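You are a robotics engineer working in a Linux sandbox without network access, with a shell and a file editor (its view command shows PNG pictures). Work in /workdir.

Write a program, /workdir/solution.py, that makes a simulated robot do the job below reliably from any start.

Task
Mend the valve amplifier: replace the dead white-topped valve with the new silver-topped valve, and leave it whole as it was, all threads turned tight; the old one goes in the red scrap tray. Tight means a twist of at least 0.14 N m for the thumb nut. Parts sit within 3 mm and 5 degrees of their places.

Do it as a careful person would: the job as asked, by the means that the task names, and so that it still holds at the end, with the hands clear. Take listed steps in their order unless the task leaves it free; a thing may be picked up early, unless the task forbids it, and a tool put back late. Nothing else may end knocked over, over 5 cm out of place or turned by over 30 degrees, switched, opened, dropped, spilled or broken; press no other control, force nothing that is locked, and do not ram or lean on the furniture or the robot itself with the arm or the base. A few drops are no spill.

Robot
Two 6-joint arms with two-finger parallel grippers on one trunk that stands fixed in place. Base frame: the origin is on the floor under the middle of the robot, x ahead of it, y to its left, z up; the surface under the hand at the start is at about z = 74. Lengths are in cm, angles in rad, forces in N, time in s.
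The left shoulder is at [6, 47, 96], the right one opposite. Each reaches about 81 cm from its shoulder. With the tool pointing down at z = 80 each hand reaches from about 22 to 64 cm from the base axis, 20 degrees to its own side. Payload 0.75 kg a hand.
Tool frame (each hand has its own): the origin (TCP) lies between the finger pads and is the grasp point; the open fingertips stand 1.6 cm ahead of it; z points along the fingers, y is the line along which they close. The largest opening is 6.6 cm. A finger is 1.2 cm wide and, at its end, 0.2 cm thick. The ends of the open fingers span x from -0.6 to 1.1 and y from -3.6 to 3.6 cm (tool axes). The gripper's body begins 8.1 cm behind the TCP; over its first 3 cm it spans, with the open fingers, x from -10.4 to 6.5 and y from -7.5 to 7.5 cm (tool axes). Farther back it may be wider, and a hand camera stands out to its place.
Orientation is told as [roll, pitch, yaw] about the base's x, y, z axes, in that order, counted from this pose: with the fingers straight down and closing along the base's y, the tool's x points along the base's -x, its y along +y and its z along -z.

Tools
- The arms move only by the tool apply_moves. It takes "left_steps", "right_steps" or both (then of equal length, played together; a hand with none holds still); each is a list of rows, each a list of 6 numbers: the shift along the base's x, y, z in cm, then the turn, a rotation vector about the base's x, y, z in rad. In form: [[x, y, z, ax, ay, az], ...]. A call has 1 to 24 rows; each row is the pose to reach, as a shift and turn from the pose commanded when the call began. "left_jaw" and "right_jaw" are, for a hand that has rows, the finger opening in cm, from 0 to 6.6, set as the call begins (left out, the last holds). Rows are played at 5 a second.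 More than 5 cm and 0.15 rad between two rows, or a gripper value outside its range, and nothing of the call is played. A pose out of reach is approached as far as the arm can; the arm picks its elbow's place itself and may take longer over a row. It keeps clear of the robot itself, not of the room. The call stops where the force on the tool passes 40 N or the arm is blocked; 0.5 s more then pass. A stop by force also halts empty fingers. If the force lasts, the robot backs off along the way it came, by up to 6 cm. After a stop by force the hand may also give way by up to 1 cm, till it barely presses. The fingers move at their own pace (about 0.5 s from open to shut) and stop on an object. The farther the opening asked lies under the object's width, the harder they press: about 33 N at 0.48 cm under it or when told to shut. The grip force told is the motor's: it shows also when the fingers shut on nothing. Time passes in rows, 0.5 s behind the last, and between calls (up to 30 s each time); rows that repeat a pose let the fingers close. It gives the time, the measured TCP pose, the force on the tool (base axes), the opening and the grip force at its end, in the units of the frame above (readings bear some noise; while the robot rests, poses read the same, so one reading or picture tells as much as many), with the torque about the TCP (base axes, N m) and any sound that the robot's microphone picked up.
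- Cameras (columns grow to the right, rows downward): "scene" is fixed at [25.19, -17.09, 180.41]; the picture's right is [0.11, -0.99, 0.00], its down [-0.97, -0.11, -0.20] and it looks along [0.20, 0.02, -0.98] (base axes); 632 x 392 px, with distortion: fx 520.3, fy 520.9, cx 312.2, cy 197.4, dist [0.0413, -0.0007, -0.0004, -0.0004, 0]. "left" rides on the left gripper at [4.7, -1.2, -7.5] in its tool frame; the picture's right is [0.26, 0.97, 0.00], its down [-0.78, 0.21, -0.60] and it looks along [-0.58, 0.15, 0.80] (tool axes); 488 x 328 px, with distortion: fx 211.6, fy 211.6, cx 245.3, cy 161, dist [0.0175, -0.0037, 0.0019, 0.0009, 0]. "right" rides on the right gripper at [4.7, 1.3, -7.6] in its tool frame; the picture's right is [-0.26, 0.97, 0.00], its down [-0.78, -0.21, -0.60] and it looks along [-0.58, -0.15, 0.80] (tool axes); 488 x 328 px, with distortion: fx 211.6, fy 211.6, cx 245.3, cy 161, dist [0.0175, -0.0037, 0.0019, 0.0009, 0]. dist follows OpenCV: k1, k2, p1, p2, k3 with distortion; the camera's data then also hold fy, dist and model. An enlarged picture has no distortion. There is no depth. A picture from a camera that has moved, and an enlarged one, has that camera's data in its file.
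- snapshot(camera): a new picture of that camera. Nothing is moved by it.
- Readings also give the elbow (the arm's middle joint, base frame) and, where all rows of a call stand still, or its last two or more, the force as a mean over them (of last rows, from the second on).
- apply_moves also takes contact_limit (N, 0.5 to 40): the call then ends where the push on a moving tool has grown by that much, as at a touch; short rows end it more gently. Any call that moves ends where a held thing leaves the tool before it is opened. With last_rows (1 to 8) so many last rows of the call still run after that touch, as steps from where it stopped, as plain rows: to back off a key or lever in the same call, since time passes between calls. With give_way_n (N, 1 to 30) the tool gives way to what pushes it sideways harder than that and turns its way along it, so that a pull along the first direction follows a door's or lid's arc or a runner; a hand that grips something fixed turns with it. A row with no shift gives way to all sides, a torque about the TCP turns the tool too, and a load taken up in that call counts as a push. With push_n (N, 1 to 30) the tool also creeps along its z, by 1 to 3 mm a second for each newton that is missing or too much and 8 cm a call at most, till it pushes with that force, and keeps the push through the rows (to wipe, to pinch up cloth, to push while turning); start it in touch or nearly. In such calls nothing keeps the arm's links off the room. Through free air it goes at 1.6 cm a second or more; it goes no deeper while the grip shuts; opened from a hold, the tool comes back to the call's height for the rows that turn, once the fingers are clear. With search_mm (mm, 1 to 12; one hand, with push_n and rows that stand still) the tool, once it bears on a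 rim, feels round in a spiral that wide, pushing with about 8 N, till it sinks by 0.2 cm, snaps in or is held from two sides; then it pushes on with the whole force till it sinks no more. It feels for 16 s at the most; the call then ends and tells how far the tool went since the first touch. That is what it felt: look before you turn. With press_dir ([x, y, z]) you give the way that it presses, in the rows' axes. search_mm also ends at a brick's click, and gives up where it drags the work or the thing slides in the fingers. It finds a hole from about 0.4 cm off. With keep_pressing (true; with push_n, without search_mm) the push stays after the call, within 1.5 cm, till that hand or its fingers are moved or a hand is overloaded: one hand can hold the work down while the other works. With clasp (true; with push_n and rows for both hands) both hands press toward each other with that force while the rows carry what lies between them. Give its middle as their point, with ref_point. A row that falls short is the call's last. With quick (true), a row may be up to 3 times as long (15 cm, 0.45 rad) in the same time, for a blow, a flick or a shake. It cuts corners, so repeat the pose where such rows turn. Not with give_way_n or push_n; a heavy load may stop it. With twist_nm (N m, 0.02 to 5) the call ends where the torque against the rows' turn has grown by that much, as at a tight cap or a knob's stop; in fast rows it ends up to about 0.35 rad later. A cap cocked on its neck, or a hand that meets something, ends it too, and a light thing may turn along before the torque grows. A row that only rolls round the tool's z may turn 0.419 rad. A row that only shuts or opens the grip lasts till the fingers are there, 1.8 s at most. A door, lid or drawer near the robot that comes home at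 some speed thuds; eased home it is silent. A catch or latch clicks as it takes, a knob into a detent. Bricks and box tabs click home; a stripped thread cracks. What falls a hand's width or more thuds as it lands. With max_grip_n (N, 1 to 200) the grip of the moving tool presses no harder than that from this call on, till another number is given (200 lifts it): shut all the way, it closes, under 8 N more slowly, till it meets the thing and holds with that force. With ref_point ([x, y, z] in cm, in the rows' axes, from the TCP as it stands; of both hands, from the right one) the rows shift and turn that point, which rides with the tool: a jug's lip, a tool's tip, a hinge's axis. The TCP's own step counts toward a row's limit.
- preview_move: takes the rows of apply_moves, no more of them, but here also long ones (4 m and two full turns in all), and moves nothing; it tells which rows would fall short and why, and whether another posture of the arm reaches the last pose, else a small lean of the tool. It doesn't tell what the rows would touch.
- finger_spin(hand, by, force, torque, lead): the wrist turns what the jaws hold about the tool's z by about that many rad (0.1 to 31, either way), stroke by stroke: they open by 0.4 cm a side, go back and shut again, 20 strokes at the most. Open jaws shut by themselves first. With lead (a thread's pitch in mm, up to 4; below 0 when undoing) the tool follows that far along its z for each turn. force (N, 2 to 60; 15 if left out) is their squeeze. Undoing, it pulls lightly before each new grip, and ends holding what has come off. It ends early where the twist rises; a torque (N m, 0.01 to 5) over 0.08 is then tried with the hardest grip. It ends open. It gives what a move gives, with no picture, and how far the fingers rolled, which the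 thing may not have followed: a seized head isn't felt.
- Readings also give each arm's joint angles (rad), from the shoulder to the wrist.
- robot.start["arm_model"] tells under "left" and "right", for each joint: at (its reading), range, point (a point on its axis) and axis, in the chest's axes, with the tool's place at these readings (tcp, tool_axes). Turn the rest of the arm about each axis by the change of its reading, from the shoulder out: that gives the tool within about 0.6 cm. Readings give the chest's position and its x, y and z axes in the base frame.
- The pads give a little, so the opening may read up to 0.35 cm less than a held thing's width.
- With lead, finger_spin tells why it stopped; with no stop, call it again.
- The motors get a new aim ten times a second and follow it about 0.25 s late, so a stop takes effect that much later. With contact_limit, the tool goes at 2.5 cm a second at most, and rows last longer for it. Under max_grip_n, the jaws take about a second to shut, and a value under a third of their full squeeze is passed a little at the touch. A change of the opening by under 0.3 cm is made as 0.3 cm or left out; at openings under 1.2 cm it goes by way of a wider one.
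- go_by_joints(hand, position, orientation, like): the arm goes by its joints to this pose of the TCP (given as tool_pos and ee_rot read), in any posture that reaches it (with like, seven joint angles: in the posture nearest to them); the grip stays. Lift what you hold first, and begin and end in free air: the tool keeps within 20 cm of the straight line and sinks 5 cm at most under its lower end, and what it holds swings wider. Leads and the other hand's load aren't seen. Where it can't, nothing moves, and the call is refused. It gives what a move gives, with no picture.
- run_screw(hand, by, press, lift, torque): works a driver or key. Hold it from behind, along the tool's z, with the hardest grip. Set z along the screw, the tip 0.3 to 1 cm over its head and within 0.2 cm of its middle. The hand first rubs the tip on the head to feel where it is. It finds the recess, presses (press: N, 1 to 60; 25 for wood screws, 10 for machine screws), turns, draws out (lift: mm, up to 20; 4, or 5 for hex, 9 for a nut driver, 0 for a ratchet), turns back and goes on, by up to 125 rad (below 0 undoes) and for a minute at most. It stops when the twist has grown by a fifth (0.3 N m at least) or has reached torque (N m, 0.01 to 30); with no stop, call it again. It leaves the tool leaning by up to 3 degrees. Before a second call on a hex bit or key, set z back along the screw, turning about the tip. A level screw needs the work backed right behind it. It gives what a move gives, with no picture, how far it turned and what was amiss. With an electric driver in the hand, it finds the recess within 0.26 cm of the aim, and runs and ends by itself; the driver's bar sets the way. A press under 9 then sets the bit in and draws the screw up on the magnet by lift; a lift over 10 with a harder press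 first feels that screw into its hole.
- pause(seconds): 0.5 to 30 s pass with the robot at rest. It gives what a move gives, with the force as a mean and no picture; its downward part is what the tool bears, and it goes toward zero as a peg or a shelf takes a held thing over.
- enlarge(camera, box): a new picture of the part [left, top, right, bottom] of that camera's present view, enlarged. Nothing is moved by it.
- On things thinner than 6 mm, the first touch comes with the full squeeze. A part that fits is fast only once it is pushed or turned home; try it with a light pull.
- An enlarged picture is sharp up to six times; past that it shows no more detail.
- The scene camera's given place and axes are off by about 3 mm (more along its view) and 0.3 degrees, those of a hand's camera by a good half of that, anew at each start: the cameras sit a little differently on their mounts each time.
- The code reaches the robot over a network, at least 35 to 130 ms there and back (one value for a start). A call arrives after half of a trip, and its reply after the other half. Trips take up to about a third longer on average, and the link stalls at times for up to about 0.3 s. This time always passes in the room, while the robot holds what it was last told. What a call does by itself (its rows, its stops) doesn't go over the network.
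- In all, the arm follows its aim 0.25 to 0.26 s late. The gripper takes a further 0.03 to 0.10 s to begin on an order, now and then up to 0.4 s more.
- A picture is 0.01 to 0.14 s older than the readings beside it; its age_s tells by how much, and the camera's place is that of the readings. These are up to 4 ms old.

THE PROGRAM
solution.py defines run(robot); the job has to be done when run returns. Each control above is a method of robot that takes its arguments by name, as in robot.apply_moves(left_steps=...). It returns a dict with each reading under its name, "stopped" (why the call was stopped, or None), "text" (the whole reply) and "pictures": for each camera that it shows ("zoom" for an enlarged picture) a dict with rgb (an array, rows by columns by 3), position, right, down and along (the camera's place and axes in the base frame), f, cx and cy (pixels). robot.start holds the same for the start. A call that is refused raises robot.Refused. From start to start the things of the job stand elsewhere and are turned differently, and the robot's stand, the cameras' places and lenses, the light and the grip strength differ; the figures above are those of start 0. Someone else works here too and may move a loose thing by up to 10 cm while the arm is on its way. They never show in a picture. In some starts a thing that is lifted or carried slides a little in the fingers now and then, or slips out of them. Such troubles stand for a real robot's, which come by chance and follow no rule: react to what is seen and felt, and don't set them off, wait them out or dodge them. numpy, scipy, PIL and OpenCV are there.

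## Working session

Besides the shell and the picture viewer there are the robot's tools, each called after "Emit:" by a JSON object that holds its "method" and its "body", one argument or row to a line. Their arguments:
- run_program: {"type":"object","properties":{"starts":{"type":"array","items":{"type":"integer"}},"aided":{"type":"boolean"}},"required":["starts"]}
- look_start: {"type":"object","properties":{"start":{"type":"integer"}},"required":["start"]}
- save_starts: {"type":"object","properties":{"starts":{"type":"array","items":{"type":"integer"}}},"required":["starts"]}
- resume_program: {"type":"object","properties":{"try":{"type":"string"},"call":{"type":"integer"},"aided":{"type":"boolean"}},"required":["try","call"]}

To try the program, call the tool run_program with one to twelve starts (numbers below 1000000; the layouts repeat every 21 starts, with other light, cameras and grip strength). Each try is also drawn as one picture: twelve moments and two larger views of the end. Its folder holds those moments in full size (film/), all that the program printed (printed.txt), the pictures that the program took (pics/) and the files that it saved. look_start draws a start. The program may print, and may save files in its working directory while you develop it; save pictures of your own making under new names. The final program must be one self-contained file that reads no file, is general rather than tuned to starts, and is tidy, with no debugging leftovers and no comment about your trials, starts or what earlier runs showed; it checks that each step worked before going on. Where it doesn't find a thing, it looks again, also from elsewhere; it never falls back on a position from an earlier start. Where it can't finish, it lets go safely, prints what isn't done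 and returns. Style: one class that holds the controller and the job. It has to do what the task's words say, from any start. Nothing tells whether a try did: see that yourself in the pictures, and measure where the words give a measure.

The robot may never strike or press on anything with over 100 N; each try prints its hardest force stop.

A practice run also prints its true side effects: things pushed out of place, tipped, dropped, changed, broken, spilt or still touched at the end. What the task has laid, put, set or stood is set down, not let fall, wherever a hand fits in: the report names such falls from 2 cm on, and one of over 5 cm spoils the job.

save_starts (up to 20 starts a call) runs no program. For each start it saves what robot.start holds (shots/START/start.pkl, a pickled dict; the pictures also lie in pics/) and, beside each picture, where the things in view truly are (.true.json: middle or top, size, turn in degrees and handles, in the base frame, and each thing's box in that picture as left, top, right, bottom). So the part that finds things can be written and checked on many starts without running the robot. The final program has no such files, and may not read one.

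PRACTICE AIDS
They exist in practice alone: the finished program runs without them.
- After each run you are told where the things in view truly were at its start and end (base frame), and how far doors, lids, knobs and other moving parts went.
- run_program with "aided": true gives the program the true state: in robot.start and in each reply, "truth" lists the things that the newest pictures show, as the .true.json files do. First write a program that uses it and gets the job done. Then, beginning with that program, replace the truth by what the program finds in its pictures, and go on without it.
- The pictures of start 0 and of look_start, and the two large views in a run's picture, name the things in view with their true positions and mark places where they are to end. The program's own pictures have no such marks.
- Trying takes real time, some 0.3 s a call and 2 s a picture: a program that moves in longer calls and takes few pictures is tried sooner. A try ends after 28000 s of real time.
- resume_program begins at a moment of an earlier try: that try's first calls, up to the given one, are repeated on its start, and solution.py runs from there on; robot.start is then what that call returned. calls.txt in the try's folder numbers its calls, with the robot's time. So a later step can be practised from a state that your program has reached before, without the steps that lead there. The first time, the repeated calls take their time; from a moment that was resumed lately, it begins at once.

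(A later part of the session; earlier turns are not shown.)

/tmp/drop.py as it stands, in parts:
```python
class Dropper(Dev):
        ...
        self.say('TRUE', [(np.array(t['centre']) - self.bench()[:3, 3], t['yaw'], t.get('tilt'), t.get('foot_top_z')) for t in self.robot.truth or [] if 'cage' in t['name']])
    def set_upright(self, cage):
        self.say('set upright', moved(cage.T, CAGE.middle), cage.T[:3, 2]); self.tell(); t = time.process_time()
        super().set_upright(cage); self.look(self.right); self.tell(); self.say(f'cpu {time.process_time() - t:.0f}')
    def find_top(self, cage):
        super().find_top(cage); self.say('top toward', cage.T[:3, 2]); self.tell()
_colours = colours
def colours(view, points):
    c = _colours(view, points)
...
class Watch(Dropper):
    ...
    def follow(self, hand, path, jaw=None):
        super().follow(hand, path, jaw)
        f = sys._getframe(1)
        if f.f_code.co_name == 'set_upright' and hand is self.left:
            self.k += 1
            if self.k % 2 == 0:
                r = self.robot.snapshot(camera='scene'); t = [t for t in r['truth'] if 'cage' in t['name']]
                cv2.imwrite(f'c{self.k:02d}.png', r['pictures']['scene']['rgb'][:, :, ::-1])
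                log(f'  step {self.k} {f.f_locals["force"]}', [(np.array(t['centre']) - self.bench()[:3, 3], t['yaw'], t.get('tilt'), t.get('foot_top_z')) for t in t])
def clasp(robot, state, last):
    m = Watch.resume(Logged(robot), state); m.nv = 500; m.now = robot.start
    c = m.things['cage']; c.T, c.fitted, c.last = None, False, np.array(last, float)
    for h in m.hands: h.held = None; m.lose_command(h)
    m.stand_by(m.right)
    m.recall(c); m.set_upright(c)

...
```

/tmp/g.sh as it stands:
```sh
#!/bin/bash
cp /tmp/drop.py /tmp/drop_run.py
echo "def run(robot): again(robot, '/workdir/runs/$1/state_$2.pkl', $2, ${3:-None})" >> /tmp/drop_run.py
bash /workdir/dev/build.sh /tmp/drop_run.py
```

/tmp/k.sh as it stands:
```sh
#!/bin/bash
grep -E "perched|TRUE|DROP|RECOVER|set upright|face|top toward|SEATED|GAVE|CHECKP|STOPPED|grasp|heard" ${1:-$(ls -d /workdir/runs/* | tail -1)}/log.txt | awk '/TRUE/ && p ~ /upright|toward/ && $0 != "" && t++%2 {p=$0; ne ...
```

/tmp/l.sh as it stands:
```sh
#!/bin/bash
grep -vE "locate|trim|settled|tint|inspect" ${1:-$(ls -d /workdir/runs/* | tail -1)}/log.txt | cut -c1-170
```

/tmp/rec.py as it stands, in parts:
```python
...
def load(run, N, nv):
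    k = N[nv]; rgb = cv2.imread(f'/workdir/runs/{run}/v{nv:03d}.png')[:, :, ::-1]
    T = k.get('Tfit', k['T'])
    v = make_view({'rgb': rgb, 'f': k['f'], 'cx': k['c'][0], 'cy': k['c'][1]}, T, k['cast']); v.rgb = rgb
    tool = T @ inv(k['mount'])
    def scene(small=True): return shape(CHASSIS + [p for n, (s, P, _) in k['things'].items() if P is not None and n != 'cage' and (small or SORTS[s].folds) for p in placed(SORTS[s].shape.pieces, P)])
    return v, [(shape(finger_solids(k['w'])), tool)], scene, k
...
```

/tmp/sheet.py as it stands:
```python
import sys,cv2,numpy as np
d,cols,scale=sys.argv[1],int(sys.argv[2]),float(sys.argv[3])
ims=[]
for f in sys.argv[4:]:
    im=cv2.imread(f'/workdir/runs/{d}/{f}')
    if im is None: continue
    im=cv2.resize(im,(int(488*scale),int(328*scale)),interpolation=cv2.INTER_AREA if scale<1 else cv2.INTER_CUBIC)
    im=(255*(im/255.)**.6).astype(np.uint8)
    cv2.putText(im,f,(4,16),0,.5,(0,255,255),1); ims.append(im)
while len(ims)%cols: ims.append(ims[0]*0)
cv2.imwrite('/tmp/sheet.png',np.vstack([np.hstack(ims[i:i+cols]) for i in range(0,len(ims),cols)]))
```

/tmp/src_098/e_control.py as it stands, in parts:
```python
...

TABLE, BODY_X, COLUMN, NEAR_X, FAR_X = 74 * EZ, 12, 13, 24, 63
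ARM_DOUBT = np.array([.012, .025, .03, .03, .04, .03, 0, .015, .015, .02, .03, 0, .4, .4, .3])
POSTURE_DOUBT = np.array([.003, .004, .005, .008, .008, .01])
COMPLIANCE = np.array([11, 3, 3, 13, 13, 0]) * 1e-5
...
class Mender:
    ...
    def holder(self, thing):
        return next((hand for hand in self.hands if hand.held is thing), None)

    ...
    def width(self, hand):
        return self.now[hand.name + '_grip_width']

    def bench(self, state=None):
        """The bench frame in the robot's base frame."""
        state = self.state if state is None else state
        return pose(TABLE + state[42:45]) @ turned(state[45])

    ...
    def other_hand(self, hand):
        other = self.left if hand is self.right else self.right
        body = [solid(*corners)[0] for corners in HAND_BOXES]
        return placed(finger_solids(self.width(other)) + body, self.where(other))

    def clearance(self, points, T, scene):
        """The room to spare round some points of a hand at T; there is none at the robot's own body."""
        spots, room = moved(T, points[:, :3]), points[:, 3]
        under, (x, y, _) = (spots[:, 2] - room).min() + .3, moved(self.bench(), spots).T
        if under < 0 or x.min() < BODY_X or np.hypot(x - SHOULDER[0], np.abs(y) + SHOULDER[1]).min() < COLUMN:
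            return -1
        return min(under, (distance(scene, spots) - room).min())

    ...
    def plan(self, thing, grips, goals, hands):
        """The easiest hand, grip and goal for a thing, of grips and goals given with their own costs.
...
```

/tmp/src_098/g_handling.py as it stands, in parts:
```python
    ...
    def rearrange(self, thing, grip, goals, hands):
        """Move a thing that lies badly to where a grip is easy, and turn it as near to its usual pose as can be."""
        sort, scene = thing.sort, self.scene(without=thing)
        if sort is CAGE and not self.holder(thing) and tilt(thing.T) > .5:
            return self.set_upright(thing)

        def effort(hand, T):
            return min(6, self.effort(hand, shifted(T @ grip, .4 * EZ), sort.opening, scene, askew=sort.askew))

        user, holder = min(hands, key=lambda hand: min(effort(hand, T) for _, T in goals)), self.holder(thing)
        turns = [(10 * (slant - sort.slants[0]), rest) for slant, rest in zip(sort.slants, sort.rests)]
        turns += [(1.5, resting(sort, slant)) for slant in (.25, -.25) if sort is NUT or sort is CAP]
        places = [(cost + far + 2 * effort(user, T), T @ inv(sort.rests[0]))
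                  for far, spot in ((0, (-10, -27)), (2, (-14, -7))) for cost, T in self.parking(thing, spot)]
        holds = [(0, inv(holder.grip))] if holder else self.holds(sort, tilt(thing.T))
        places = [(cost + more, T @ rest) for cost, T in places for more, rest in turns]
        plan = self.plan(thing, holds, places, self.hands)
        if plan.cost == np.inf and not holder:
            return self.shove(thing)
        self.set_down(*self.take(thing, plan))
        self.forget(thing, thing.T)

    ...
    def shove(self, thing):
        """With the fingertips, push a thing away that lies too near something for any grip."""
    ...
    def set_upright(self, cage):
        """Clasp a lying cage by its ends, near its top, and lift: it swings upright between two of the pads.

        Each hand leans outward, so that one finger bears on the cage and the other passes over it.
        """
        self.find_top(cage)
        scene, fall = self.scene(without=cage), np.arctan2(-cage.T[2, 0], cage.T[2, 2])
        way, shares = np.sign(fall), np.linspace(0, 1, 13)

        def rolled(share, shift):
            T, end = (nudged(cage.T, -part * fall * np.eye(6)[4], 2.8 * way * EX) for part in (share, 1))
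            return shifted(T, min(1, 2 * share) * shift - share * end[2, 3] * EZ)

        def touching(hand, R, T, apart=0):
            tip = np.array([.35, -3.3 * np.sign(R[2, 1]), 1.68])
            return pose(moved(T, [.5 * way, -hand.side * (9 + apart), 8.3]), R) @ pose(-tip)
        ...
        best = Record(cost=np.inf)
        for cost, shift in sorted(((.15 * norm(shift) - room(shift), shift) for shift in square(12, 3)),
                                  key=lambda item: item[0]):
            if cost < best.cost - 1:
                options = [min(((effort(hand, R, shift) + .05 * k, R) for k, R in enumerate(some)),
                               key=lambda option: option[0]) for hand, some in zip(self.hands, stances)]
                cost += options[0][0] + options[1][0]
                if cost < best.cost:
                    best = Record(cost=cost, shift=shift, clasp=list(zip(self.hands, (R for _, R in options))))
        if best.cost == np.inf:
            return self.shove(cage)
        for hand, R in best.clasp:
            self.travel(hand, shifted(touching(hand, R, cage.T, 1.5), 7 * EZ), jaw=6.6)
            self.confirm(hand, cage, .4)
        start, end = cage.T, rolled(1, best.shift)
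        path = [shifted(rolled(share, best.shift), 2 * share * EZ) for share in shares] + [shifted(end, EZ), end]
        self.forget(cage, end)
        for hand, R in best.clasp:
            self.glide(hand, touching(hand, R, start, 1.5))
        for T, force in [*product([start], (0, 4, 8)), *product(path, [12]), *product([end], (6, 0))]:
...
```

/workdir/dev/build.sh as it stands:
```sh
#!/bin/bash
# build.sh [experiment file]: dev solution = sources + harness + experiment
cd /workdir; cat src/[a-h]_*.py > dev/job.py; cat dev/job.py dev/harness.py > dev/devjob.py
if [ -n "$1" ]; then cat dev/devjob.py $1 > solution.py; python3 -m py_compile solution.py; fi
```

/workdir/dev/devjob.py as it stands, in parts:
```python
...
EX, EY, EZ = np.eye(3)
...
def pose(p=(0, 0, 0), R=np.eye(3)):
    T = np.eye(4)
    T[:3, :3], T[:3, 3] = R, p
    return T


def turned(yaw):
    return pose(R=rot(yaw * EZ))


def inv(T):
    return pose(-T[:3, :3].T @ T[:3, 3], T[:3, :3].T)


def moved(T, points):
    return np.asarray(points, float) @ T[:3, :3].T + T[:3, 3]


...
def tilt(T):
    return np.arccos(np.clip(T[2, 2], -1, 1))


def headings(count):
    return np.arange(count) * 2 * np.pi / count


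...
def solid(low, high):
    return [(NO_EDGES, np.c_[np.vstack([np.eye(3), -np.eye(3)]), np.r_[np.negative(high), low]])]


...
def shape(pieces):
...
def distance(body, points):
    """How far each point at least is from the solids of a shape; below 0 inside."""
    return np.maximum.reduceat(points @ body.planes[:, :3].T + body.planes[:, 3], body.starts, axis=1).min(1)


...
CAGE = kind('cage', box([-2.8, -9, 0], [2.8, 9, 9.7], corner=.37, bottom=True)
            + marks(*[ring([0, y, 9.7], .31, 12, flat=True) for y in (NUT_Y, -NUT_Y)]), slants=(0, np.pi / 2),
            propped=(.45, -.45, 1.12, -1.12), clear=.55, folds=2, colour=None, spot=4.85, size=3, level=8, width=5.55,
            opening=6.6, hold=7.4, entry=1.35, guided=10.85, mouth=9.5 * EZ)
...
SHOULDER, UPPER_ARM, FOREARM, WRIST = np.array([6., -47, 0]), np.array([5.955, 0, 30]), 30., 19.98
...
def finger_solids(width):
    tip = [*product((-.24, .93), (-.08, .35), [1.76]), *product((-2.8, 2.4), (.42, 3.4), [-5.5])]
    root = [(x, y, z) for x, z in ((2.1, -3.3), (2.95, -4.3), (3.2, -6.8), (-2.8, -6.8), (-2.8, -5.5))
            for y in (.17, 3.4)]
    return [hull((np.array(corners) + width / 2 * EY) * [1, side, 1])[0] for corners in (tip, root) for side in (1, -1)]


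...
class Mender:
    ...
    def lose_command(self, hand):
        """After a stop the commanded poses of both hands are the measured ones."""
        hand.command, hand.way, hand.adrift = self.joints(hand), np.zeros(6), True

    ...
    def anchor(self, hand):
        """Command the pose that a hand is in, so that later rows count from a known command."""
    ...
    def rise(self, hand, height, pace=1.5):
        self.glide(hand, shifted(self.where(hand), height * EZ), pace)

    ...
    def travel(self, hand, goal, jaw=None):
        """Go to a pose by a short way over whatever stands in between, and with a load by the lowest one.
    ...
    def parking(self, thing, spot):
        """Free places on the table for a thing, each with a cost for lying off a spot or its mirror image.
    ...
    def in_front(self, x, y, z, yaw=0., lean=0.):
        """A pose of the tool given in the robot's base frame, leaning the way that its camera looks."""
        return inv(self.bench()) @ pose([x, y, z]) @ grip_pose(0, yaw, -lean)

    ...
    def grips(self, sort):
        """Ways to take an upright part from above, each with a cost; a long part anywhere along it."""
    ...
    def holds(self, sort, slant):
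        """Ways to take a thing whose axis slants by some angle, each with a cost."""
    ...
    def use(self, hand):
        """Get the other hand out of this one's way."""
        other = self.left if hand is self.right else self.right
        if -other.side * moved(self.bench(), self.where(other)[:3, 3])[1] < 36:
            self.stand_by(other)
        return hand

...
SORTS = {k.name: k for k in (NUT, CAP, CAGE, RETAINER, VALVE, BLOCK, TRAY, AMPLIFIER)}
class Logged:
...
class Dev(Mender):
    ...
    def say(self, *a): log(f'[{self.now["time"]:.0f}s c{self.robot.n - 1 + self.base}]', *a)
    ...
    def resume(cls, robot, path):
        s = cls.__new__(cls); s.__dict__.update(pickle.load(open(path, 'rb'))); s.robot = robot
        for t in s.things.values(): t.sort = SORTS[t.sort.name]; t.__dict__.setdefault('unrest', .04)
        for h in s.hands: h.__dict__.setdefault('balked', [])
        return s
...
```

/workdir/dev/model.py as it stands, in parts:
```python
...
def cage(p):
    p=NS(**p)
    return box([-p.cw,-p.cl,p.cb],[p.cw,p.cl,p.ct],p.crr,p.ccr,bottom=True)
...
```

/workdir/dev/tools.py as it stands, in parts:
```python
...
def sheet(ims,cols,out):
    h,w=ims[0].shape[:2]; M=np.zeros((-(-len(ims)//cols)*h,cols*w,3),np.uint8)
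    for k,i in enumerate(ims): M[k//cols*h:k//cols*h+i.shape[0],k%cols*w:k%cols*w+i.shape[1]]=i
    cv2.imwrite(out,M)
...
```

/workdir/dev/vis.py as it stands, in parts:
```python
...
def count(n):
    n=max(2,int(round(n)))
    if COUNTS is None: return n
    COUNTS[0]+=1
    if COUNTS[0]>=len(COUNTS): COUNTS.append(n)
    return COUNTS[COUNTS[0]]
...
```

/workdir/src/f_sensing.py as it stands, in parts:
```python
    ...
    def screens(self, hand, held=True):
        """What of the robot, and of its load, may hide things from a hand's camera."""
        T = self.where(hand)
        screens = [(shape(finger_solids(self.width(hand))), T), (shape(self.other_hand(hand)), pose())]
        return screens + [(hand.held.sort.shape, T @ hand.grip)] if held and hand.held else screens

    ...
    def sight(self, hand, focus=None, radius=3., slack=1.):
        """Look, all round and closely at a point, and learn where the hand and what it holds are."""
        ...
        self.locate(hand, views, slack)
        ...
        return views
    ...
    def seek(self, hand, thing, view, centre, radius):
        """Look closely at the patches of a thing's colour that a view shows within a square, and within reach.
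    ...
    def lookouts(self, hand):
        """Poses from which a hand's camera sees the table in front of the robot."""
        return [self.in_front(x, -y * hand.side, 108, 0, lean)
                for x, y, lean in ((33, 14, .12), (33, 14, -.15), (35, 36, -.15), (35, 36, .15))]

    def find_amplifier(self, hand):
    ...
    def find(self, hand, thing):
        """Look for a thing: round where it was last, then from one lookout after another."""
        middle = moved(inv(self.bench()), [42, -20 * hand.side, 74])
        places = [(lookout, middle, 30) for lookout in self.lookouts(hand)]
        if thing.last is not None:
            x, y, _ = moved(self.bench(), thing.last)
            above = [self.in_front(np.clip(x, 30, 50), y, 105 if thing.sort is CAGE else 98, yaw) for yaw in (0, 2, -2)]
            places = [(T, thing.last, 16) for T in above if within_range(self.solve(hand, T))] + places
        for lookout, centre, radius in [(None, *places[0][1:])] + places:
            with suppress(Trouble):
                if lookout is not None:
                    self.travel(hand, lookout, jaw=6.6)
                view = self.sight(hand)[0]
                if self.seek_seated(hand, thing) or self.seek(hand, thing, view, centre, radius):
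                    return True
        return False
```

```bash
cd /workdir; python3 - <<'EOF'
def sub(p, *pairs):
    s=open(p).read()
    for a,b in pairs:
        assert s.count(a)==1,(p,a,s.count(a))
        s=s.replace(a,b)
    open(p,'w').write(s)
sub('src/e_control.py',
("TABLE, BODY_X, COLUMN, NEAR_X, FAR_X = 74 * EZ, 12, 13, 24, 63\n",
 "TABLE, BODY_X, COLUMN, NEAR_X, FAR_X = 74 * EZ, 12, 13, 24, 63\nPLINTH = shape(solid([-20, -70, 0], [17.6, 70, 84.8]))\n"),
("""        under, (x, y, _) = (spots[:, 2] - room).min() + .3, moved(self.bench(), spots).T
        if under < 0 or x.min() < BODY_X or np.hypot(x - SHOULDER[0], np.abs(y) + SHOULDER[1]).min() < COLUMN:
            return -1
""",
"""        under, based = (spots[:, 2] - room).min() + .3, moved(self.bench(), spots)
        column = np.hypot(based[:, 0] - SHOULDER[0], np.abs(based[:, 1]) + SHOULDER[1]).min()
        if under < 0 or based[:, 0].min() < BODY_X or column < COLUMN or distance(PLINTH, based).min() < 0:
            return -1
"""))
sub('src/f_sensing.py',
("""        screens = [(shape(finger_solids(self.width(hand))), T), (shape(self.other_hand(hand)), pose())]
""",
"""        screens = [(shape(finger_solids(self.width(hand))), T), (shape(self.other_hand(hand)), pose()),
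                   (PLINTH, inv(self.bench()))]
"""))
sub('src/g_handling.py',
("""        if sort is CAGE and not self.holder(thing) and tilt(thing.T) > .5:
            return self.set_upright(thing)
""",""),
("""        if plan.cost == np.inf and not holder:
            return self.shove(thing)
""","""        if plan.cost == np.inf and not holder:
            return self.clasp(thing) if sort is CAGE else self.shove(thing)
"""),
('''    def set_upright(self, cage):
        """Clasp a lying cage by its ends, near its top, and lift: it swings upright between two of the pads.

        Each hand leans outward, so that one finger bears on the cage and the other passes over it.
        """
        self.find_top(cage)
''','''    def clasp(self, cage):
        """Carry the cage to a free place by its ends, near its top; a lying one swings upright between the pads.

        Each hand leans outward, so that one finger bears on the cage and the other passes over it.
        """
        if tilt(cage.T) > .5:
            self.find_top(cage)
'''),
("way, shares = np.sign(fall), np.linspace(0, 1, 13)","way, shares = np.sign(fall) * (abs(fall) > .2), np.linspace(0, 1, 13)"))
s=open('src/g_handling.py').read().replace('best.clasp','best.stances').replace('clasp=list(','stances=list(')
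open('src/g_handling.py','w').write(s)
s=open('/tmp/drop.py').read().replace("def set_upright","def clasp").replace("super().set_upright","super().clasp").replace("== 'set_upright'","== 'clasp'").replace("m.set_upright","m.clasp").replace("def clasp(robot","def clasp_test(robot")
open('/tmp/drop.py','w').write(s)
EOF
awk 'length>120' src/*; bash /tmp/g.sh 099_start224 14; grep -n "def rearrange" -A8 src/g_handling.py
```

```text
131:    def rearrange(self, thing, grip, goals, hands):
132-        """Move a thing that lies badly to where a grip is easy, and turn it as near to its usual pose as can be."""
133-        sort, scene = thing.sort, self.scene(without=thing)
134-
135-        def effort(hand, T):
136-            return min(6, self.effort(hand, shifted(T @ grip, .4 * EZ), sort.opening, scene, askew=sort.askew))
137-
138-        user, holder = min(hands, key=lambda hand: min(effort(hand, T) for _, T in goals)), self.holder(thing)
139-        turns = [(10 * (slant - sort.slants[0]), rest) for slant, rest in zip(sort.slants, sort.rests)]
```

Emit:
{"method": "resume_program", "body": {
  "try": "098_start224",
  "call": 544,
  "aided": true
}}

```text
start 224: the program ran to its end; ended at 873 s after 119 calls; force stops 0; side effects: none; picture: runs/102_start224/film.png
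truly, at the start (base frame, cm): valve cage middle [45.7, -5.0, 82.6], turned -90.0 degrees; silver-topped valve middle [57.2, -26.0, 75.5], turned -81.0 degrees; thumb nut middle [45.7, 2.8, 88.2], turned -90.0 degrees; thumb nut middle [45.7, -12.8, 88.2], turned -90.0 degrees; amp scrap top [46.0, 18.2, 74.4], turned -90.0 degrees; red scrap tray middle [46.0, 18.2, 75.4], turned -90.0 degrees; amplifier chassis middle [48.0, -5.0, 81.3], turned -90.0 degrees
truly, at the end (base frame, cm): valve retainer middle [45.7, -5.0, 85.1], turned -90.0 degrees; valve cage middle [45.6, -5.0, 82.6], turned -90.0 degrees; silver-topped valve middle [45.7, -2.6, 81.1], turned -90.0 degrees; push-on cap middle [45.7, 0.6, 86.1], turned -91.0 degrees; thumb nut middle [34.5, 10.6, 74.7], turned -67.0 degrees; dead white-topped valve middle [45.5, 18.1, 75.9], turned -177.0 degrees; amp scrap top [46.0, 18.2, 74.4], turned -90.0 degrees; amplifier chassis middle [47.9, -5.0, 81.3], turned -90.0 degrees; red scrap tray middle [46.0, 18.2, 75.4], turned -90.0 degrees; amplifier leaflet middle [77.3, -14.1, 87.3], turned -87.0 degrees; pickup cover middle [51.5, 51.5, 74.9], turned -90.0 degrees; cream coil middle [47.5, 64.0, 74.6], turned -86.0 degrees
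Trouble: the cage is not where it was.
```

```bash
cd /workdir; bash /tmp/l.sh | head -60 | cut -c1-150
```

```text
[739s c524] ==== 14 put the cage back
[739s c524] plan cage 0.46 0.1s right [ 1.03  0.54  1.68  0.24  0.7  -0.72] -> [0.  0.  3.8] [ 0.73  0.77  1.1   0.25  1.1  -0.93]
  v501 spot cage 0.20 n95 [-17.71   1.98   0.01] by [-0.59 -0.    0.01] [ 0.  -0.   9.2] BAD
[740s c527] RECOVER <run_path>.Trouble: the cage is not where it was
  v503 recognise cage 0.64 [-28.31   3.84   1.28] [0.43 0.02 0.9 ] n61 1.4s
  v504 recognise cage 0.45 [-1.79 17.88  0.02] [-0. -0.  1.] n38 2.0s
  v505 recognise cage 0.94 [-1.58  2.3   4.66] [-0.44 -0.    0.9 ] n51 1.4s
  v507 recognise cage 0.78 [-31.08  -3.39   2.79] [1.   0.03 0.  ] n27 1.8s
  v508 recognise cage 0.60 [-4.53 18.75  2.84] [1.   0.01 0.  ] n40 1.7s
  v509 recognise cage 0.61 [-3.    0.89  5.38] [-0.43 -0.    0.9 ] n109 2.2s
  v511 recognise cage 0.67 [-24.47   2.94   0.1 ] [-0.  0.  1.] n79 1.7s
  v512 recognise cage 0.47 [-3.21  7.97  2.3 ] [ 0.9  -0.    0.44] n113 1.8s
[764s c542] plan cage inf 0.0s
[764s c542] plan cage inf 0.0s
[764s c542] set upright [-24.48   2.94   4.85] [0. 0. 1.]
[764s c542] TRUE [(array([-24.42,  -1.24,   4.78]), -88.0, 0, [74.0, 83.8])]
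  v514 spot cage 0.76 n190 [-24.    -0.99   0.04] by [ 0.48 -3.93  0.04] [ 0.3 -1.   0.2] 
  v516 spot cage 0.78 n198 [-24.15  -0.98   0.08] by [-0.06  0.03  0.08] [-0.3 -0.1 -0.5] 
[822s c595] TRUE [(array([-18.07,  -1.2 ,   4.96]), -87.0, 0, [74.0, 83.8])]
[822s c595] cpu 3
  v519 recognise cage 0.72 [-17.9   -1.03  -0.02] [0. 0. 1.] n97 1.8s
[826s c598] plan cage 0.48 0.1s right [ 1.    0.47  1.81  0.29  0.67 -0.84] -> [0.  0.  3.8] [ 0.73  0.78  1.09  0.25  1.11 -0.92]
  v521 spot cage 0.87 n104 [-17.74  -0.97   0.01] by [0.15 0.07 0.01] [ 0.  0. -0.] 
[843s c612] grasp cage 5.54 [ 3.7  3.7 -0.5]
[862s c632] height cage seen 0.54 joints [-0.03  0.03  0.54] force [-6.4 -7.2 -0.1]
[867s c636] height cage seen 0.09 joints [0.1  0.18 0.07] force [10.6  7.1 10.9]
[869s c637] release cage off [0.11 0.21 0.1 ] force [ 7.6  5.4 -0.4]
  v529 spot cage 0.75 n99 [-0.    0.03  3.8 ] by [-0.    0.03 -0.  ] [0.1 0.  0.1] 
[872s c641] CHECKPOINT 15
[872s c642] TRUE [(array([-0.07, -0.16,  8.62]), -90.0, 0, [77.7, 87.5])]
```

```bash
cd /workdir; python3 /tmp/sheet.py 102_start224 3 .87 v502.png s503.jpg v506.png s507.jpg v510.png s511.jpg
```

```text
(no output)
```

View /tmp/sheet.png

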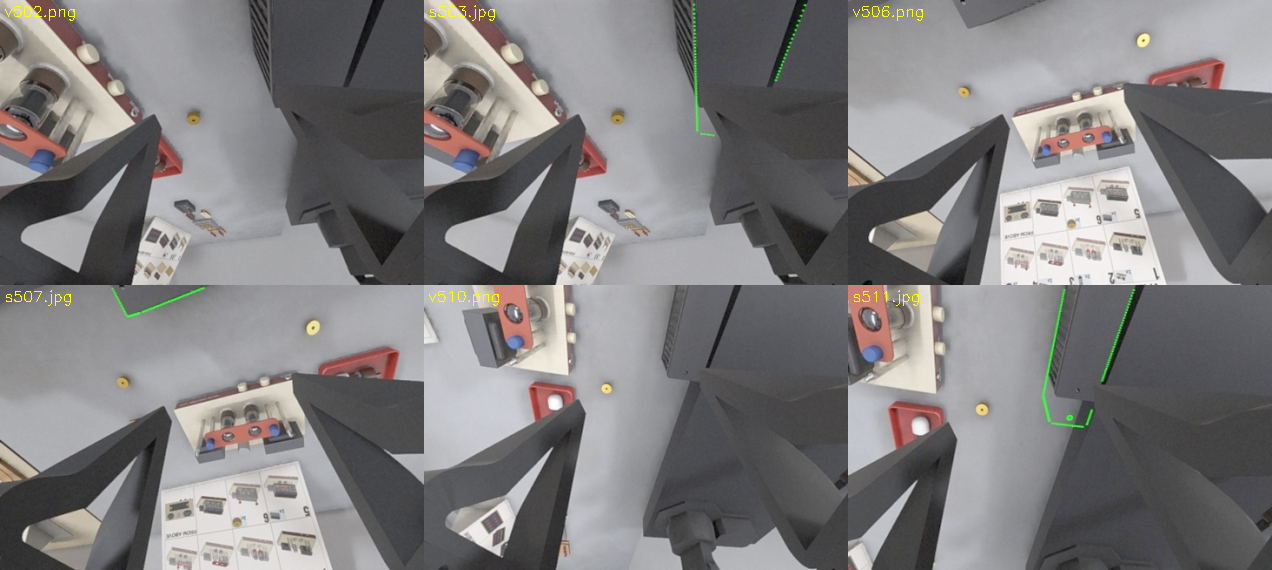

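```bash
cd /workdir; cat > /tmp/sub.py <<'EOF'
def sub(p, *pairs):
    s=open('/workdir/'+p).read()
    for a,b in pairs:
        assert s.count(a)==1,(p,a,s.count(a))
        s=s.replace(a,b)
    open('/workdir/'+p,'w').write(s)
EOF
python3 - <<'EOF'
exec(open('/tmp/sub.py').read())
sub('src/f_sensing.py',
("""        return [self.in_front(x, -y * hand.side, 108, 0, lean)
                for x, y, lean in ((33, 14, .12), (33, 14, -.15), (35, 36, -.15), (35, 36, .15))]
""","""        stands = (33, 14, 0, .12), (33, 14, 0, -.15), (35, 36, 0, -.15), (35, 36, 0, .15), (31, 14, np.pi, 0)
        return [self.in_front(x, -y * hand.side, 108, yaw, lean) for x, y, yaw, lean in stands]
"""),
("""            above = [self.in_front(np.clip(x, 30, 50), y, 105 if thing.sort is CAGE else 98, yaw) for yaw in (0, 2, -2)]
""","""            height = 105 if thing.sort is CAGE else 98
            above = [self.in_front(np.clip(x, 30, 50), y, height, yaw) for yaw in (0, np.pi, 2, -2)]
"""))
EOF
cat >> /tmp/drop.py <<'EOF'
def tour(robot, state, name, last):
    m = Dropper.resume(Logged(robot), state); m.nv = 500; m.now = robot.start
    c = m.things[name]; c.T, c.fitted, c.last = None, False, np.array(last, float)
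    for h in m.hands: h.held = None; m.lose_command(h)
    m.anchor(m.right); m.rise(m.right, 7)
    for hand in m.hands:
        m.use(hand)
        x, y, _ = moved(m.bench(), c.last)
        places = [(m.in_front(np.clip(x, 30, 50), y, 105 if name == 'cage' else 98, yaw), c.last, 16) for yaw in (np.pi, 2, -2)]
        places += [(m.lookouts(hand)[-1], moved(inv(m.bench()), [42, -20 * hand.side, 74]), 30)]
        for T, centre, radius in places:
            try: m.travel(hand, T, jaw=6.6)
            except Trouble as t: m.say('no way', t); continue
            view = m.sight(hand)[0]; c.T = None
            r = m.seek(hand, c, view, centre, radius); m.say('LOOKOUT', hand.name, view.nv, r, c.T[:3, 3] if r else '', c.T[:3, 2] if r else '')
            c.T = None
EOF
cp /tmp/drop.py /tmp/drop_run.py; echo "def run(robot): tour(robot, '/workdir/runs/099_start224/state_14.pkl', 'cage', (-17,2,5))" >> /tmp/drop_run.py; bash dev/build.sh /tmp/drop_run.py
```

```text
(no output)
```

Emit:
{"method": "resume_program", "body": {
  "try": "098_start224",
  "call": 544,
  "aided": true
}}

```text
start 224: the program ran to its end; ended at 795 s after 27 calls; force stops 0; side effects: none; picture: runs/103_start224/film.png
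truly, at the start (base frame, cm): valve cage middle [45.7, -5.0, 82.6], turned -90.0 degrees; silver-topped valve middle [57.2, -26.0, 75.5], turned -81.0 degrees; thumb nut middle [45.7, 2.8, 88.2], turned -90.0 degrees; thumb nut middle [45.7, -12.8, 88.2], turned -90.0 degrees; amp scrap top [46.0, 18.2, 74.4], turned -90.0 degrees; red scrap tray middle [46.0, 18.2, 75.4], turned -90.0 degrees; amplifier chassis middle [48.0, -5.0, 81.3], turned -90.0 degrees
truly, at the end (base frame, cm): valve retainer middle [45.7, -5.0, 85.1], turned -90.0 degrees; valve cage middle [21.5, -6.0, 78.9], turned -88.0 degrees; silver-topped valve middle [45.7, -2.6, 81.1], turned -90.0 degrees; silver-topped valve middle [45.7, -7.4, 81.1], turned -2.0 degrees; push-on cap middle [45.7, 0.6, 86.1], turned -91.0 degrees; push-on cap middle [45.7, -10.6, 86.1], turned -92.0 degrees; thumb nut middle [34.5, 10.6, 74.7], turned -67.0 degrees; thumb nut middle [34.3, -26.1, 74.7], turned 176.0 degrees; dead white-topped valve middle [45.5, 18.1, 75.9], turned -177.0 degrees; amp scrap top [46.0, 18.2, 74.4], turned -90.0 degrees; red scrap tray middle [46.0, 18.2, 75.4], turned -90.0 degrees; amplifier chassis middle [47.9, -5.0, 81.3], turned -90.0 degrees
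```

```bash
cd /workdir; grep -vE "trim|settled|tint|inspect" $(ls -d runs/* | tail -1)/log.txt | cut -c1-130
```

```text
  v500 locate r 0.00 n0 far 0.0 [0. 0. 0.] [0. 0. 0.] BAD
  v501 recognise cage 0.86 [-24.47  -0.98   0.01] [ 0. -0.  1.] n81 2.6s
[744s c528] LOOKOUT right 500 True [-24.46  -0.98   0.  ] [0. 0. 1.]
  v502 locate r 0.77 n208 far 0.8 [0.   0.01 0.11] [ 0.3  0.  -0.3] 
  v503 recognise cage 0.65 [-24.47   3.47   0.09] [-0.  0.  1.] n83 2.0s
  v504 recognise cage 0.76 [-37.68  18.91   2.54] [0.9  0.   0.44] n22 1.9s
  v505 recognise cage 0.49 [5.78 6.75 2.29] [-0.9   0.    0.44] n83 2.3s
[750s c533] LOOKOUT right 502 True [-24.48   3.47   0.  ] [0. 0. 1.]
[750s c533] no way the right arm has no free way
  v506 locate r 0.51 n5 far 0.4 [ 0.01 -0.06 -0.04] [-0.2  0.  -0.1] BAD
  v507 recognise cage 0.85 [-24.29  -0.85   0.13] [-0. -0.  1.] n74 2.3s
[760s c536] LOOKOUT right 506 True [-24.3   -0.85   0.  ] [0. 0. 1.]
  v508 locate l 0.18 n1 far 0.2 [0.05 0.   0.03] [-0.  -0.1  0.1] BAD
  v509 recognise cage 0.84 [-24.12  -0.87   0.15] [-0. -0.  1.] n72 1.8s
[781s c543] LOOKOUT left 508 True [-24.13  -0.87   0.  ] [0. 0. 1.]
[781s c543] no way the left arm has no free way
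  v510 locate l 0.68 n198 far 1.8 [-0.22 -0.16 -0.15] [-0.1  0.   0.5] 
  v511 recognise cage 0.83 [-24.28  -1.14   0.07] [-0. -0.  1.] n62 1.5s
[787s c546] LOOKOUT left 510 True [-24.28  -1.14   0.  ] [0. 0. 1.]
  v512 locate l 0.73 n18 far 0.4 [-0.08  0.02 -0.04] [ 0.1  0.2 -0. ] 
  v513 recognise cage 0.58 [-30.6    7.75   2.83] [ 0.03 -1.    0.  ] n33 1.9s
  v514 recognise cage 0.66 [-31.69  45.95   1.21] [ 0.43 -0.    0.9 ] n46 1.5s
[792s c550] LOOKOUT left 512 False  
```

```bash
cd /tmp; cat > /tmp/near.py <<'EOF'
import os; os.chdir('/tmp')
exec(open('/workdir/dev/devjob.py').read())
m = Mender.__new__(Mender); m.__dict__.update(pickle.load(open('/workdir/runs/099_start224/state_11.pkl', 'rb')))
for t in m.things.values(): t.sort = SORTS[t.sort.name]
print({n: (None if t.T is None else moved(m.bench(), t.T[:3,3]).round(0)) for n, t in m.things.items()})
for name, y in (('right cap', -24), ('left cap', -33), ('right nut', -30), ('left nut', 16), ('retainer', -30), ('cage', -3)):
    th = m.things[name]; T0 = th.T; out = []
    for x in (18.5, 19.5, 20.5, 21.5, 22.5, 23.5, 25, 27):
        th.T = pose(moved(inv(m.bench()), [x, y, 74]) * [1, 1, 0])
        yaws = (0, np.pi) if th.sort.folds else headings(8)
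        p = m.plan(th, m.grips(th.sort), [(yaw * th.sort.folds, th.seat @ turned(yaw)) for yaw in yaws], m.hands)
        p2 = m.plan(th, m.holds(th.sort, 0), m.parking(th, (-10, -27)), m.hands) if p.cost == np.inf else p
        out.append(f'{x}: {p.cost:.1f}/{p2.cost:.1f}')
    th.T = T0; print(name, out)
EOF
python3 /tmp/near.py
```

```text
{'cage': array([29., -3., 74.]), 'retainer': array([ 38., -38.,  74.]), 'right nut': array([ 35., -26.,  74.]), 'right cap': array([ 30., -20.,  74.]), 'right valve': array([46., 21., 76.]), 'left nut': array([35., 11., 74.]), 'left cap': array([ 30., -25.,  74.]), 'left valve': array([46., -2., 78.]), 'block': array([ 46., -27.,  74.]), 'tray': array([46., 18., 74.]), 'new valve': array([46., -7., 78.])}
right cap ['18.5: inf/3.0', '19.5: inf/1.9', '20.5: 0.7/0.7', '21.5: 0.7/0.7', '22.5: 0.7/0.7', '23.5: 0.4/0.4', '25: 0.2/0.2', '27: 0.2/0.2']
left cap ['18.5: inf/2.2', '19.5: inf/2.0', '20.5: 1.5/1.5', '21.5: 1.3/1.3', '22.5: 1.2/1.2', '23.5: 0.9/0.9', '25: 0.7/0.7', '27: 0.7/0.7']
right nut ['18.5: inf/3.8', '19.5: inf/2.3', '20.5: inf/2.3', '21.5: inf/2.3', '22.5: inf/2.3', '23.5: inf/2.2', '25: 0.8/0.8', '27: 0.6/0.6']
left nut ['18.5: inf/6.5', '19.5: inf/5.1', '20.5: inf/5.1', '21.5: inf/5.1', '22.5: inf/4.9', '23.5: inf/4.9', '25: 5.1/5.1', '27: 5.1/5.1']
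retainer ['18.5: inf/inf', '19.5: inf/inf', '20.5: inf/inf', '21.5: inf/inf', '22.5: inf/inf', '23.5: inf/inf', '25: inf/inf', '27: 2.1/2.1']
cage ['18.5: inf/inf', '19.5: inf/inf', '20.5: inf/inf', '21.5: inf/inf', '22.5: inf/inf', '23.5: 0.5/0.5', '25: 0.5/0.5', '27: 0.5/0.5']
```

```bash
cd /workdir; cat /tmp/d.sh; for r in runs/08[5-9]* runs/09[0-7]*; do echo "$r: $(tail -1 $r/solution.py | cut -c1-120) | $(grep -m1 TRUE $r/log.txt | cut -c1-90) | $(grep -m1 'set upright' $r/log.txt| cut -c1-80)"; done
```

```text
#!/bin/bash
# d.sh run step drop
cp /tmp/drop.py /tmp/drop_run.py
echo "def run(robot): trial(robot, '/workdir/runs/$1/state_$2.pkl', $2, $3)" >> /tmp/drop_run.py
bash /workdir/dev/build.sh /tmp/drop_run.py
runs/085_start164: def run(robot): trial(robot, '/workdir/runs/057_start164/state_14.pkl', 14, -8) | [650s c500] TRUE [(array([-8.08, -2.82,  5.01]), -85.0, 0, [74.0, 83.8])] | 
runs/086_start164: def run(robot): trial(robot, '/workdir/runs/057_start164/state_14.pkl', 14, -3) | [650s c499] TRUE [(array([-3.59,  0.58, 18.12]), -90.0, 1, [86.9, 97.1])] | [711s c539] set upright [-13.59   6.92   2.8 ] [0.98 0.2  0.  ]
runs/087_start164: def run(robot): lost(robot, '/workdir/runs/057_start164/state_14.pkl', 14, (-3,0,20)) | [684s c502] TRUE [(array([-14.08,   7.26,   3.03]), -78.0, 90, [74.0, 79.6])] | [684s c502] set upright [-13.63   6.91   2.8 ] [0.98 0.2  0.  ]
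runs/088_start159: def run(robot): trial(robot, '/workdir/runs/052_start159/state_14.pkl', 14, -5) | [796s c588] TRUE [(array([-12.46,   0.32,   2.76]), -69.0, 90, [74.0, 79.6])] | [823s c603] set upright [-13.1    0.46   2.8 ] [0.93 0.37 0.  ]
runs/089_start160: def run(robot): trial(robot, '/workdir/runs/052_start160/state_14.pkl', 14, -2) | [746s c568] TRUE [(array([-1.76,  0.27, 17.82]), -90.0, 0, [86.9, 96.8])] | [805s c600] set upright [-11.62  -9.69   2.8 ] [0.86 0.51 0.  ]
runs/090_start159: def run(robot): clasp(robot, '/workdir/runs/052_start159/state_14.pkl', (-12,0,3)) | [806s c578] TRUE [(array([-12.47,   0.31,   2.8 ]), -69.0, 90, [74.0, 79.6])] | [806s c578] set upright [-13.19   0.36   2.8 ] [0.93 0.37 0.  ]
runs/091_start159: def run(robot): clasp(robot, '/workdir/runs/052_start159/state_14.pkl', (-12,0,3)) | [806s c578] TRUE [(array([-12.47,   0.31,   2.8 ]), -69.0, 90, [74.0, 79.6])] | [806s c578] set upright [-13.14   0.41   2.8 ] [0.93 0.37 0.  ]
runs/092_start164: def run(robot): clasp(robot, '/workdir/runs/057_start164/state_14.pkl', (-12,5,3)) | [669s c492] TRUE [(array([-14.03,   7.27,   2.96]), -78.0, 90, [74.0, 79.6])] | [669s c492] set upright [-13.58   6.78   2.8 ] [0.98 0.22 0.  ]
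runs/093_start164: def run(robot): clasp(robot, '/workdir/runs/057_start164/state_14.pkl', (-8,3,3)) | [674s c493] TRUE [(array([-9.34,  3.27,  4.86]), -93.0, 116, [74.0, 83.4])] | [674s c493] set upright [-8.67  3.03  4.63] [ 0.9  -0.03  0.44]
runs/094_start160: def run(robot): trial(robot, '/workdir/runs/052_start160/state_14.pkl', 14, -2) | [743s c564] TRUE [(array([0.03, 0.57, 9.83]), -90.0, 3, [78.9, 88.9])] | 
runs/095_start160: def run(robot): lost(robot, '/workdir/runs/052_start160/state_14.pkl', 14, (-2,0,23)) | [798s c578] TRUE [(array([-9.58, 10.92,  4.6 ]), -111.0, 116, [74.0, 83.3])] | [798s c578] set upright [-9.83 10.7   4.63] [ 0.84 -0.32  0.44]
runs/096_start164: def run(robot): trial(robot, '/workdir/runs/057_start164/state_4.pkl', 4, -2.5) | [320s c196] TRUE [(array([-1.26,  1.15,  9.85]), -90.0, 16, [78.2, 89.1])] | 
runs/097_start159: def run(robot): trial(robot, '/workdir/runs/052_start159/state_4.pkl', 4, -5.5) | [412s c269] TRUE [(array([-13.99,   1.25,   3.  ]), -106.0, 90, [74.0, 79.6])] | [414s c274] set upright [-14.47   1.63   2.8 ] [ 0.96 -0.29  0.  ]
```

```bash
cd /workdir; bash /tmp/d.sh 052_start159 4 -5.5
```

```text
(no output)
```

Emit:
{"method": "resume_program", "body": {
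  "try": "052_start159",
  "call": 248,
  "aided": true
}}

```text
start 159: the program ran to its end; ended at 507 s after 102 calls; force stops 0; side effects: none; picture: runs/104_start159/film.png
truly, at the start (base frame, cm): valve cage middle [45.7, -5.0, 82.6], turned -90.0 degrees; silver-topped valve middle [32.3, 1.4, 75.5], turned -62.0 degrees; thumb nut middle [45.7, 2.8, 88.2], turned -90.0 degrees; thumb nut middle [45.7, -12.8, 88.2], turned -90.0 degrees; dead white-topped valve middle [45.7, -7.4, 81.1], turned -90.0 degrees; amp scrap top [46.0, 18.2, 74.4], turned -90.0 degrees; red scrap tray middle [46.0, 18.2, 75.4], turned -90.0 degrees; amplifier chassis middle [48.0, -5.0, 81.3], turned -90.0 degrees
truly, at the end (base frame, cm): valve retainer middle [45.7, -5.0, 85.1], turned -90.0 degrees; valve cage middle [28.6, -3.2, 78.9], turned -90.0 degrees; silver-topped valve middle [45.7, -2.6, 81.1], turned -90.0 degrees; silver-topped valve middle [45.5, -27.1, 79.1], turned -24.0 degrees; push-on cap middle [45.7, 0.6, 86.1], turned -90.0 degrees; push-on cap middle [45.7, -10.6, 86.1], turned -90.0 degrees; thumb nut middle [34.6, 10.6, 74.7], turned -63.0 degrees; thumb nut middle [34.3, -26.3, 74.7], turned -134.0 degrees; dead white-topped valve middle [45.7, -7.4, 81.1], turned -90.0 degrees; amp scrap top [46.0, 18.2, 74.4], turned -90.0 degrees; amplifier chassis middle [47.9, -5.0, 81.3], turned -90.0 degrees; red scrap tray middle [46.0, 18.2, 75.4], turned -90.0 degrees; pickup cover middle [51.5, 51.5, 74.9], turned -90.0 degrees; cream coil middle [47.5, 64.0, 74.6], turned -86.0 degrees; amplifier leaflet middle [72.7, -2.4, 87.3], turned -74.0 degrees
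Trouble: dropped.
```

```bash
cd /workdir; bash /tmp/k.sh; bash /tmp/d.sh 057_start164 14 -3
```

```text
[401s c258] grasp cage 5.56 [ 0.3  0.  -2. ]
[407s c261] DROP at [-5.43  0.53 14.82]
     heard: thud call 14
[408s c263] TRUE [(array([-16.09,   1.65,   3.01]), -76.0, 90, [74.0, 79.6])]
[408s c263] RECOVER <run_path>.Trouble: dropped
[410s c266] set upright [-16.37   2.02   2.8 ] [0.97 0.24 0.  ]
[410s c266] TRUE [(array([-15.98,   1.65,   3.01]), -76.0, 90, [74.0, 79.6])]
  v506 face n63 mean 105 mod 0.826
[422s c270] top toward [-0.97 -0.25 -0.  ]
[477s c324] TRUE [(array([-13.56,   0.25,   4.95]), -76.0, 0, [74.0, 83.8])]
[494s c336] grasp cage 5.56 [-4.4 -6.7 -1.3]
[505s c349] CHECKPOINT 5
[505s c350] TRUE [(array([-16.57,   1.32,   4.96]), -90.0, 0, [74.0, 83.8])]
```

Emit:
{"method": "resume_program", "body": {
  "try": "057_start164",
  "call": 484,
  "aided": true
}}

```text
start 164: the program ran to its end; ended at 794 s after 135 calls; force stops 0; side effects: none; picture: runs/105_start164/film.png
truly, at the start (base frame, cm): valve cage middle [45.7, -15.0, 82.6], turned -90.0 degrees; silver-topped valve middle [45.7, -12.6, 81.1], turned -90.0 degrees; silver-topped valve middle [54.9, -38.3, 75.5], turned 155.0 degrees; thumb nut middle [45.7, -7.2, 88.2], turned -90.0 degrees; thumb nut middle [45.7, -22.8, 88.2], turned -90.0 degrees; dead white-topped valve middle [45.7, -17.4, 81.1], turned -90.0 degrees; amp scrap top [46.0, 8.2, 74.4], turned -90.0 degrees; red scrap tray middle [46.0, 8.2, 75.4], turned -90.0 degrees; amplifier chassis middle [47.9, -15.0, 81.3], turned -90.0 degrees
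truly, at the end (base frame, cm): valve cage middle [45.6, -15.1, 82.6], turned -90.0 degrees; silver-topped valve middle [45.7, -12.6, 81.1], turned -90.0 degrees; thumb nut middle [34.3, -30.6, 74.7], turned 173.0 degrees; thumb nut middle [34.2, -36.0, 74.7], turned -171.0 degrees; dead white-topped valve middle [45.5, 8.0, 75.9], turned 179.0 degrees; amp scrap top [46.0, 8.2, 74.4], turned -90.0 degrees; amplifier chassis middle [47.9, -15.0, 81.3], turned -90.0 degrees; red scrap tray middle [46.0, 8.2, 75.4], turned -90.0 degrees; amplifier leaflet middle [71.8, -2.6, 87.3], turned -75.0 degrees; pickup cover middle [51.5, 41.5, 74.9], turned -90.0 degrees; cream coil middle [47.5, 54.0, 74.6], turned -86.0 degrees; black coil middle [54.0, 54.0, 74.6], turned -93.0 degrees
Trouble: dropped.
```

```bash
cd /workdir; bash /tmp/k.sh
```

```text
[643s c494] grasp cage 5.56 [-1.8 -3.  -2.4]
[648s c497] DROP at [-3.19  0.07 15.76]
[649s c499] TRUE [(array([-10.39,  -3.92,   4.42]), -88.0, 111, [74.0, 82.7])]
[649s c499] RECOVER <run_path>.Trouble: dropped
[664s c512] set upright [-9.63 -4.08  4.63] [0.9  0.01 0.44]
[664s c512] TRUE [(array([-10.53,  -3.76,   4.42]), -88.0, 111, [74.0, 82.7])]
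  v515 face n57 mean 106 mod 0.033
[678s c515] top toward [-0.9  -0.05 -0.44]
[732s c568] TRUE [(array([-13.88,  -0.56,   5.14]), -84.0, 0, [74.0, 83.8])]
[763s c587] grasp cage 5.56 [1.6 2.2 0. ]
[793s c618] CHECKPOINT 15
[793s c619] TRUE [(array([-0.54,  0.28,  8.83]), -90.0, 0, [77.7, 87.5])]
```

```bash
cd /workdir; cat src/[a-h]_*.py > solution.py; awk 'length>120' solution.py; python3 -m py_compile solution.py && echo ok; cp solution.py /tmp/cand_106.py; rm -rf /tmp/src_106; cp -r src /tmp/src_106
cat > /tmp/ends.py <<'EOF'
import sys,cv2,glob,numpy as np
ims=[]
for d in sys.argv[1:]:
    im=cv2.imread(d+'/film.png'); h,w=im.shape[:2]
    im=im[600:,:640]; im=cv2.resize(im,(512,320),interpolation=cv2.INTER_AREA)
    cv2.putText(im,d.split('/')[-1],(4,16),0,.5,(255,255,255),1); ims.append(im)
c=min(3,len(ims))
while len(ims)%c: ims.append(ims[0]*0)
cv2.imwrite('/tmp/sheet.png',np.vstack([np.hstack(ims[i:i+c]) for i in range(0,len(ims),c)]))
EOF
ls runs/098_start233/film | tail -3; python3 - <<'EOF'
import cv2,glob
f=sorted(glob.glob('/workdir/runs/098_start233/film/*'))[-1]; print(f, cv2.imread(f).shape)
im=cv2.imread('/workdir/runs/098_start233/film.png')[600:]; cv2.imwrite('/tmp/sheet.png', im)
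EOF
```

```text
ok
09_855s.png
10_1055s.png
11_1180s.png
/workdir/runs/098_start233/film/11_1180s.png (400, 640, 3)
```

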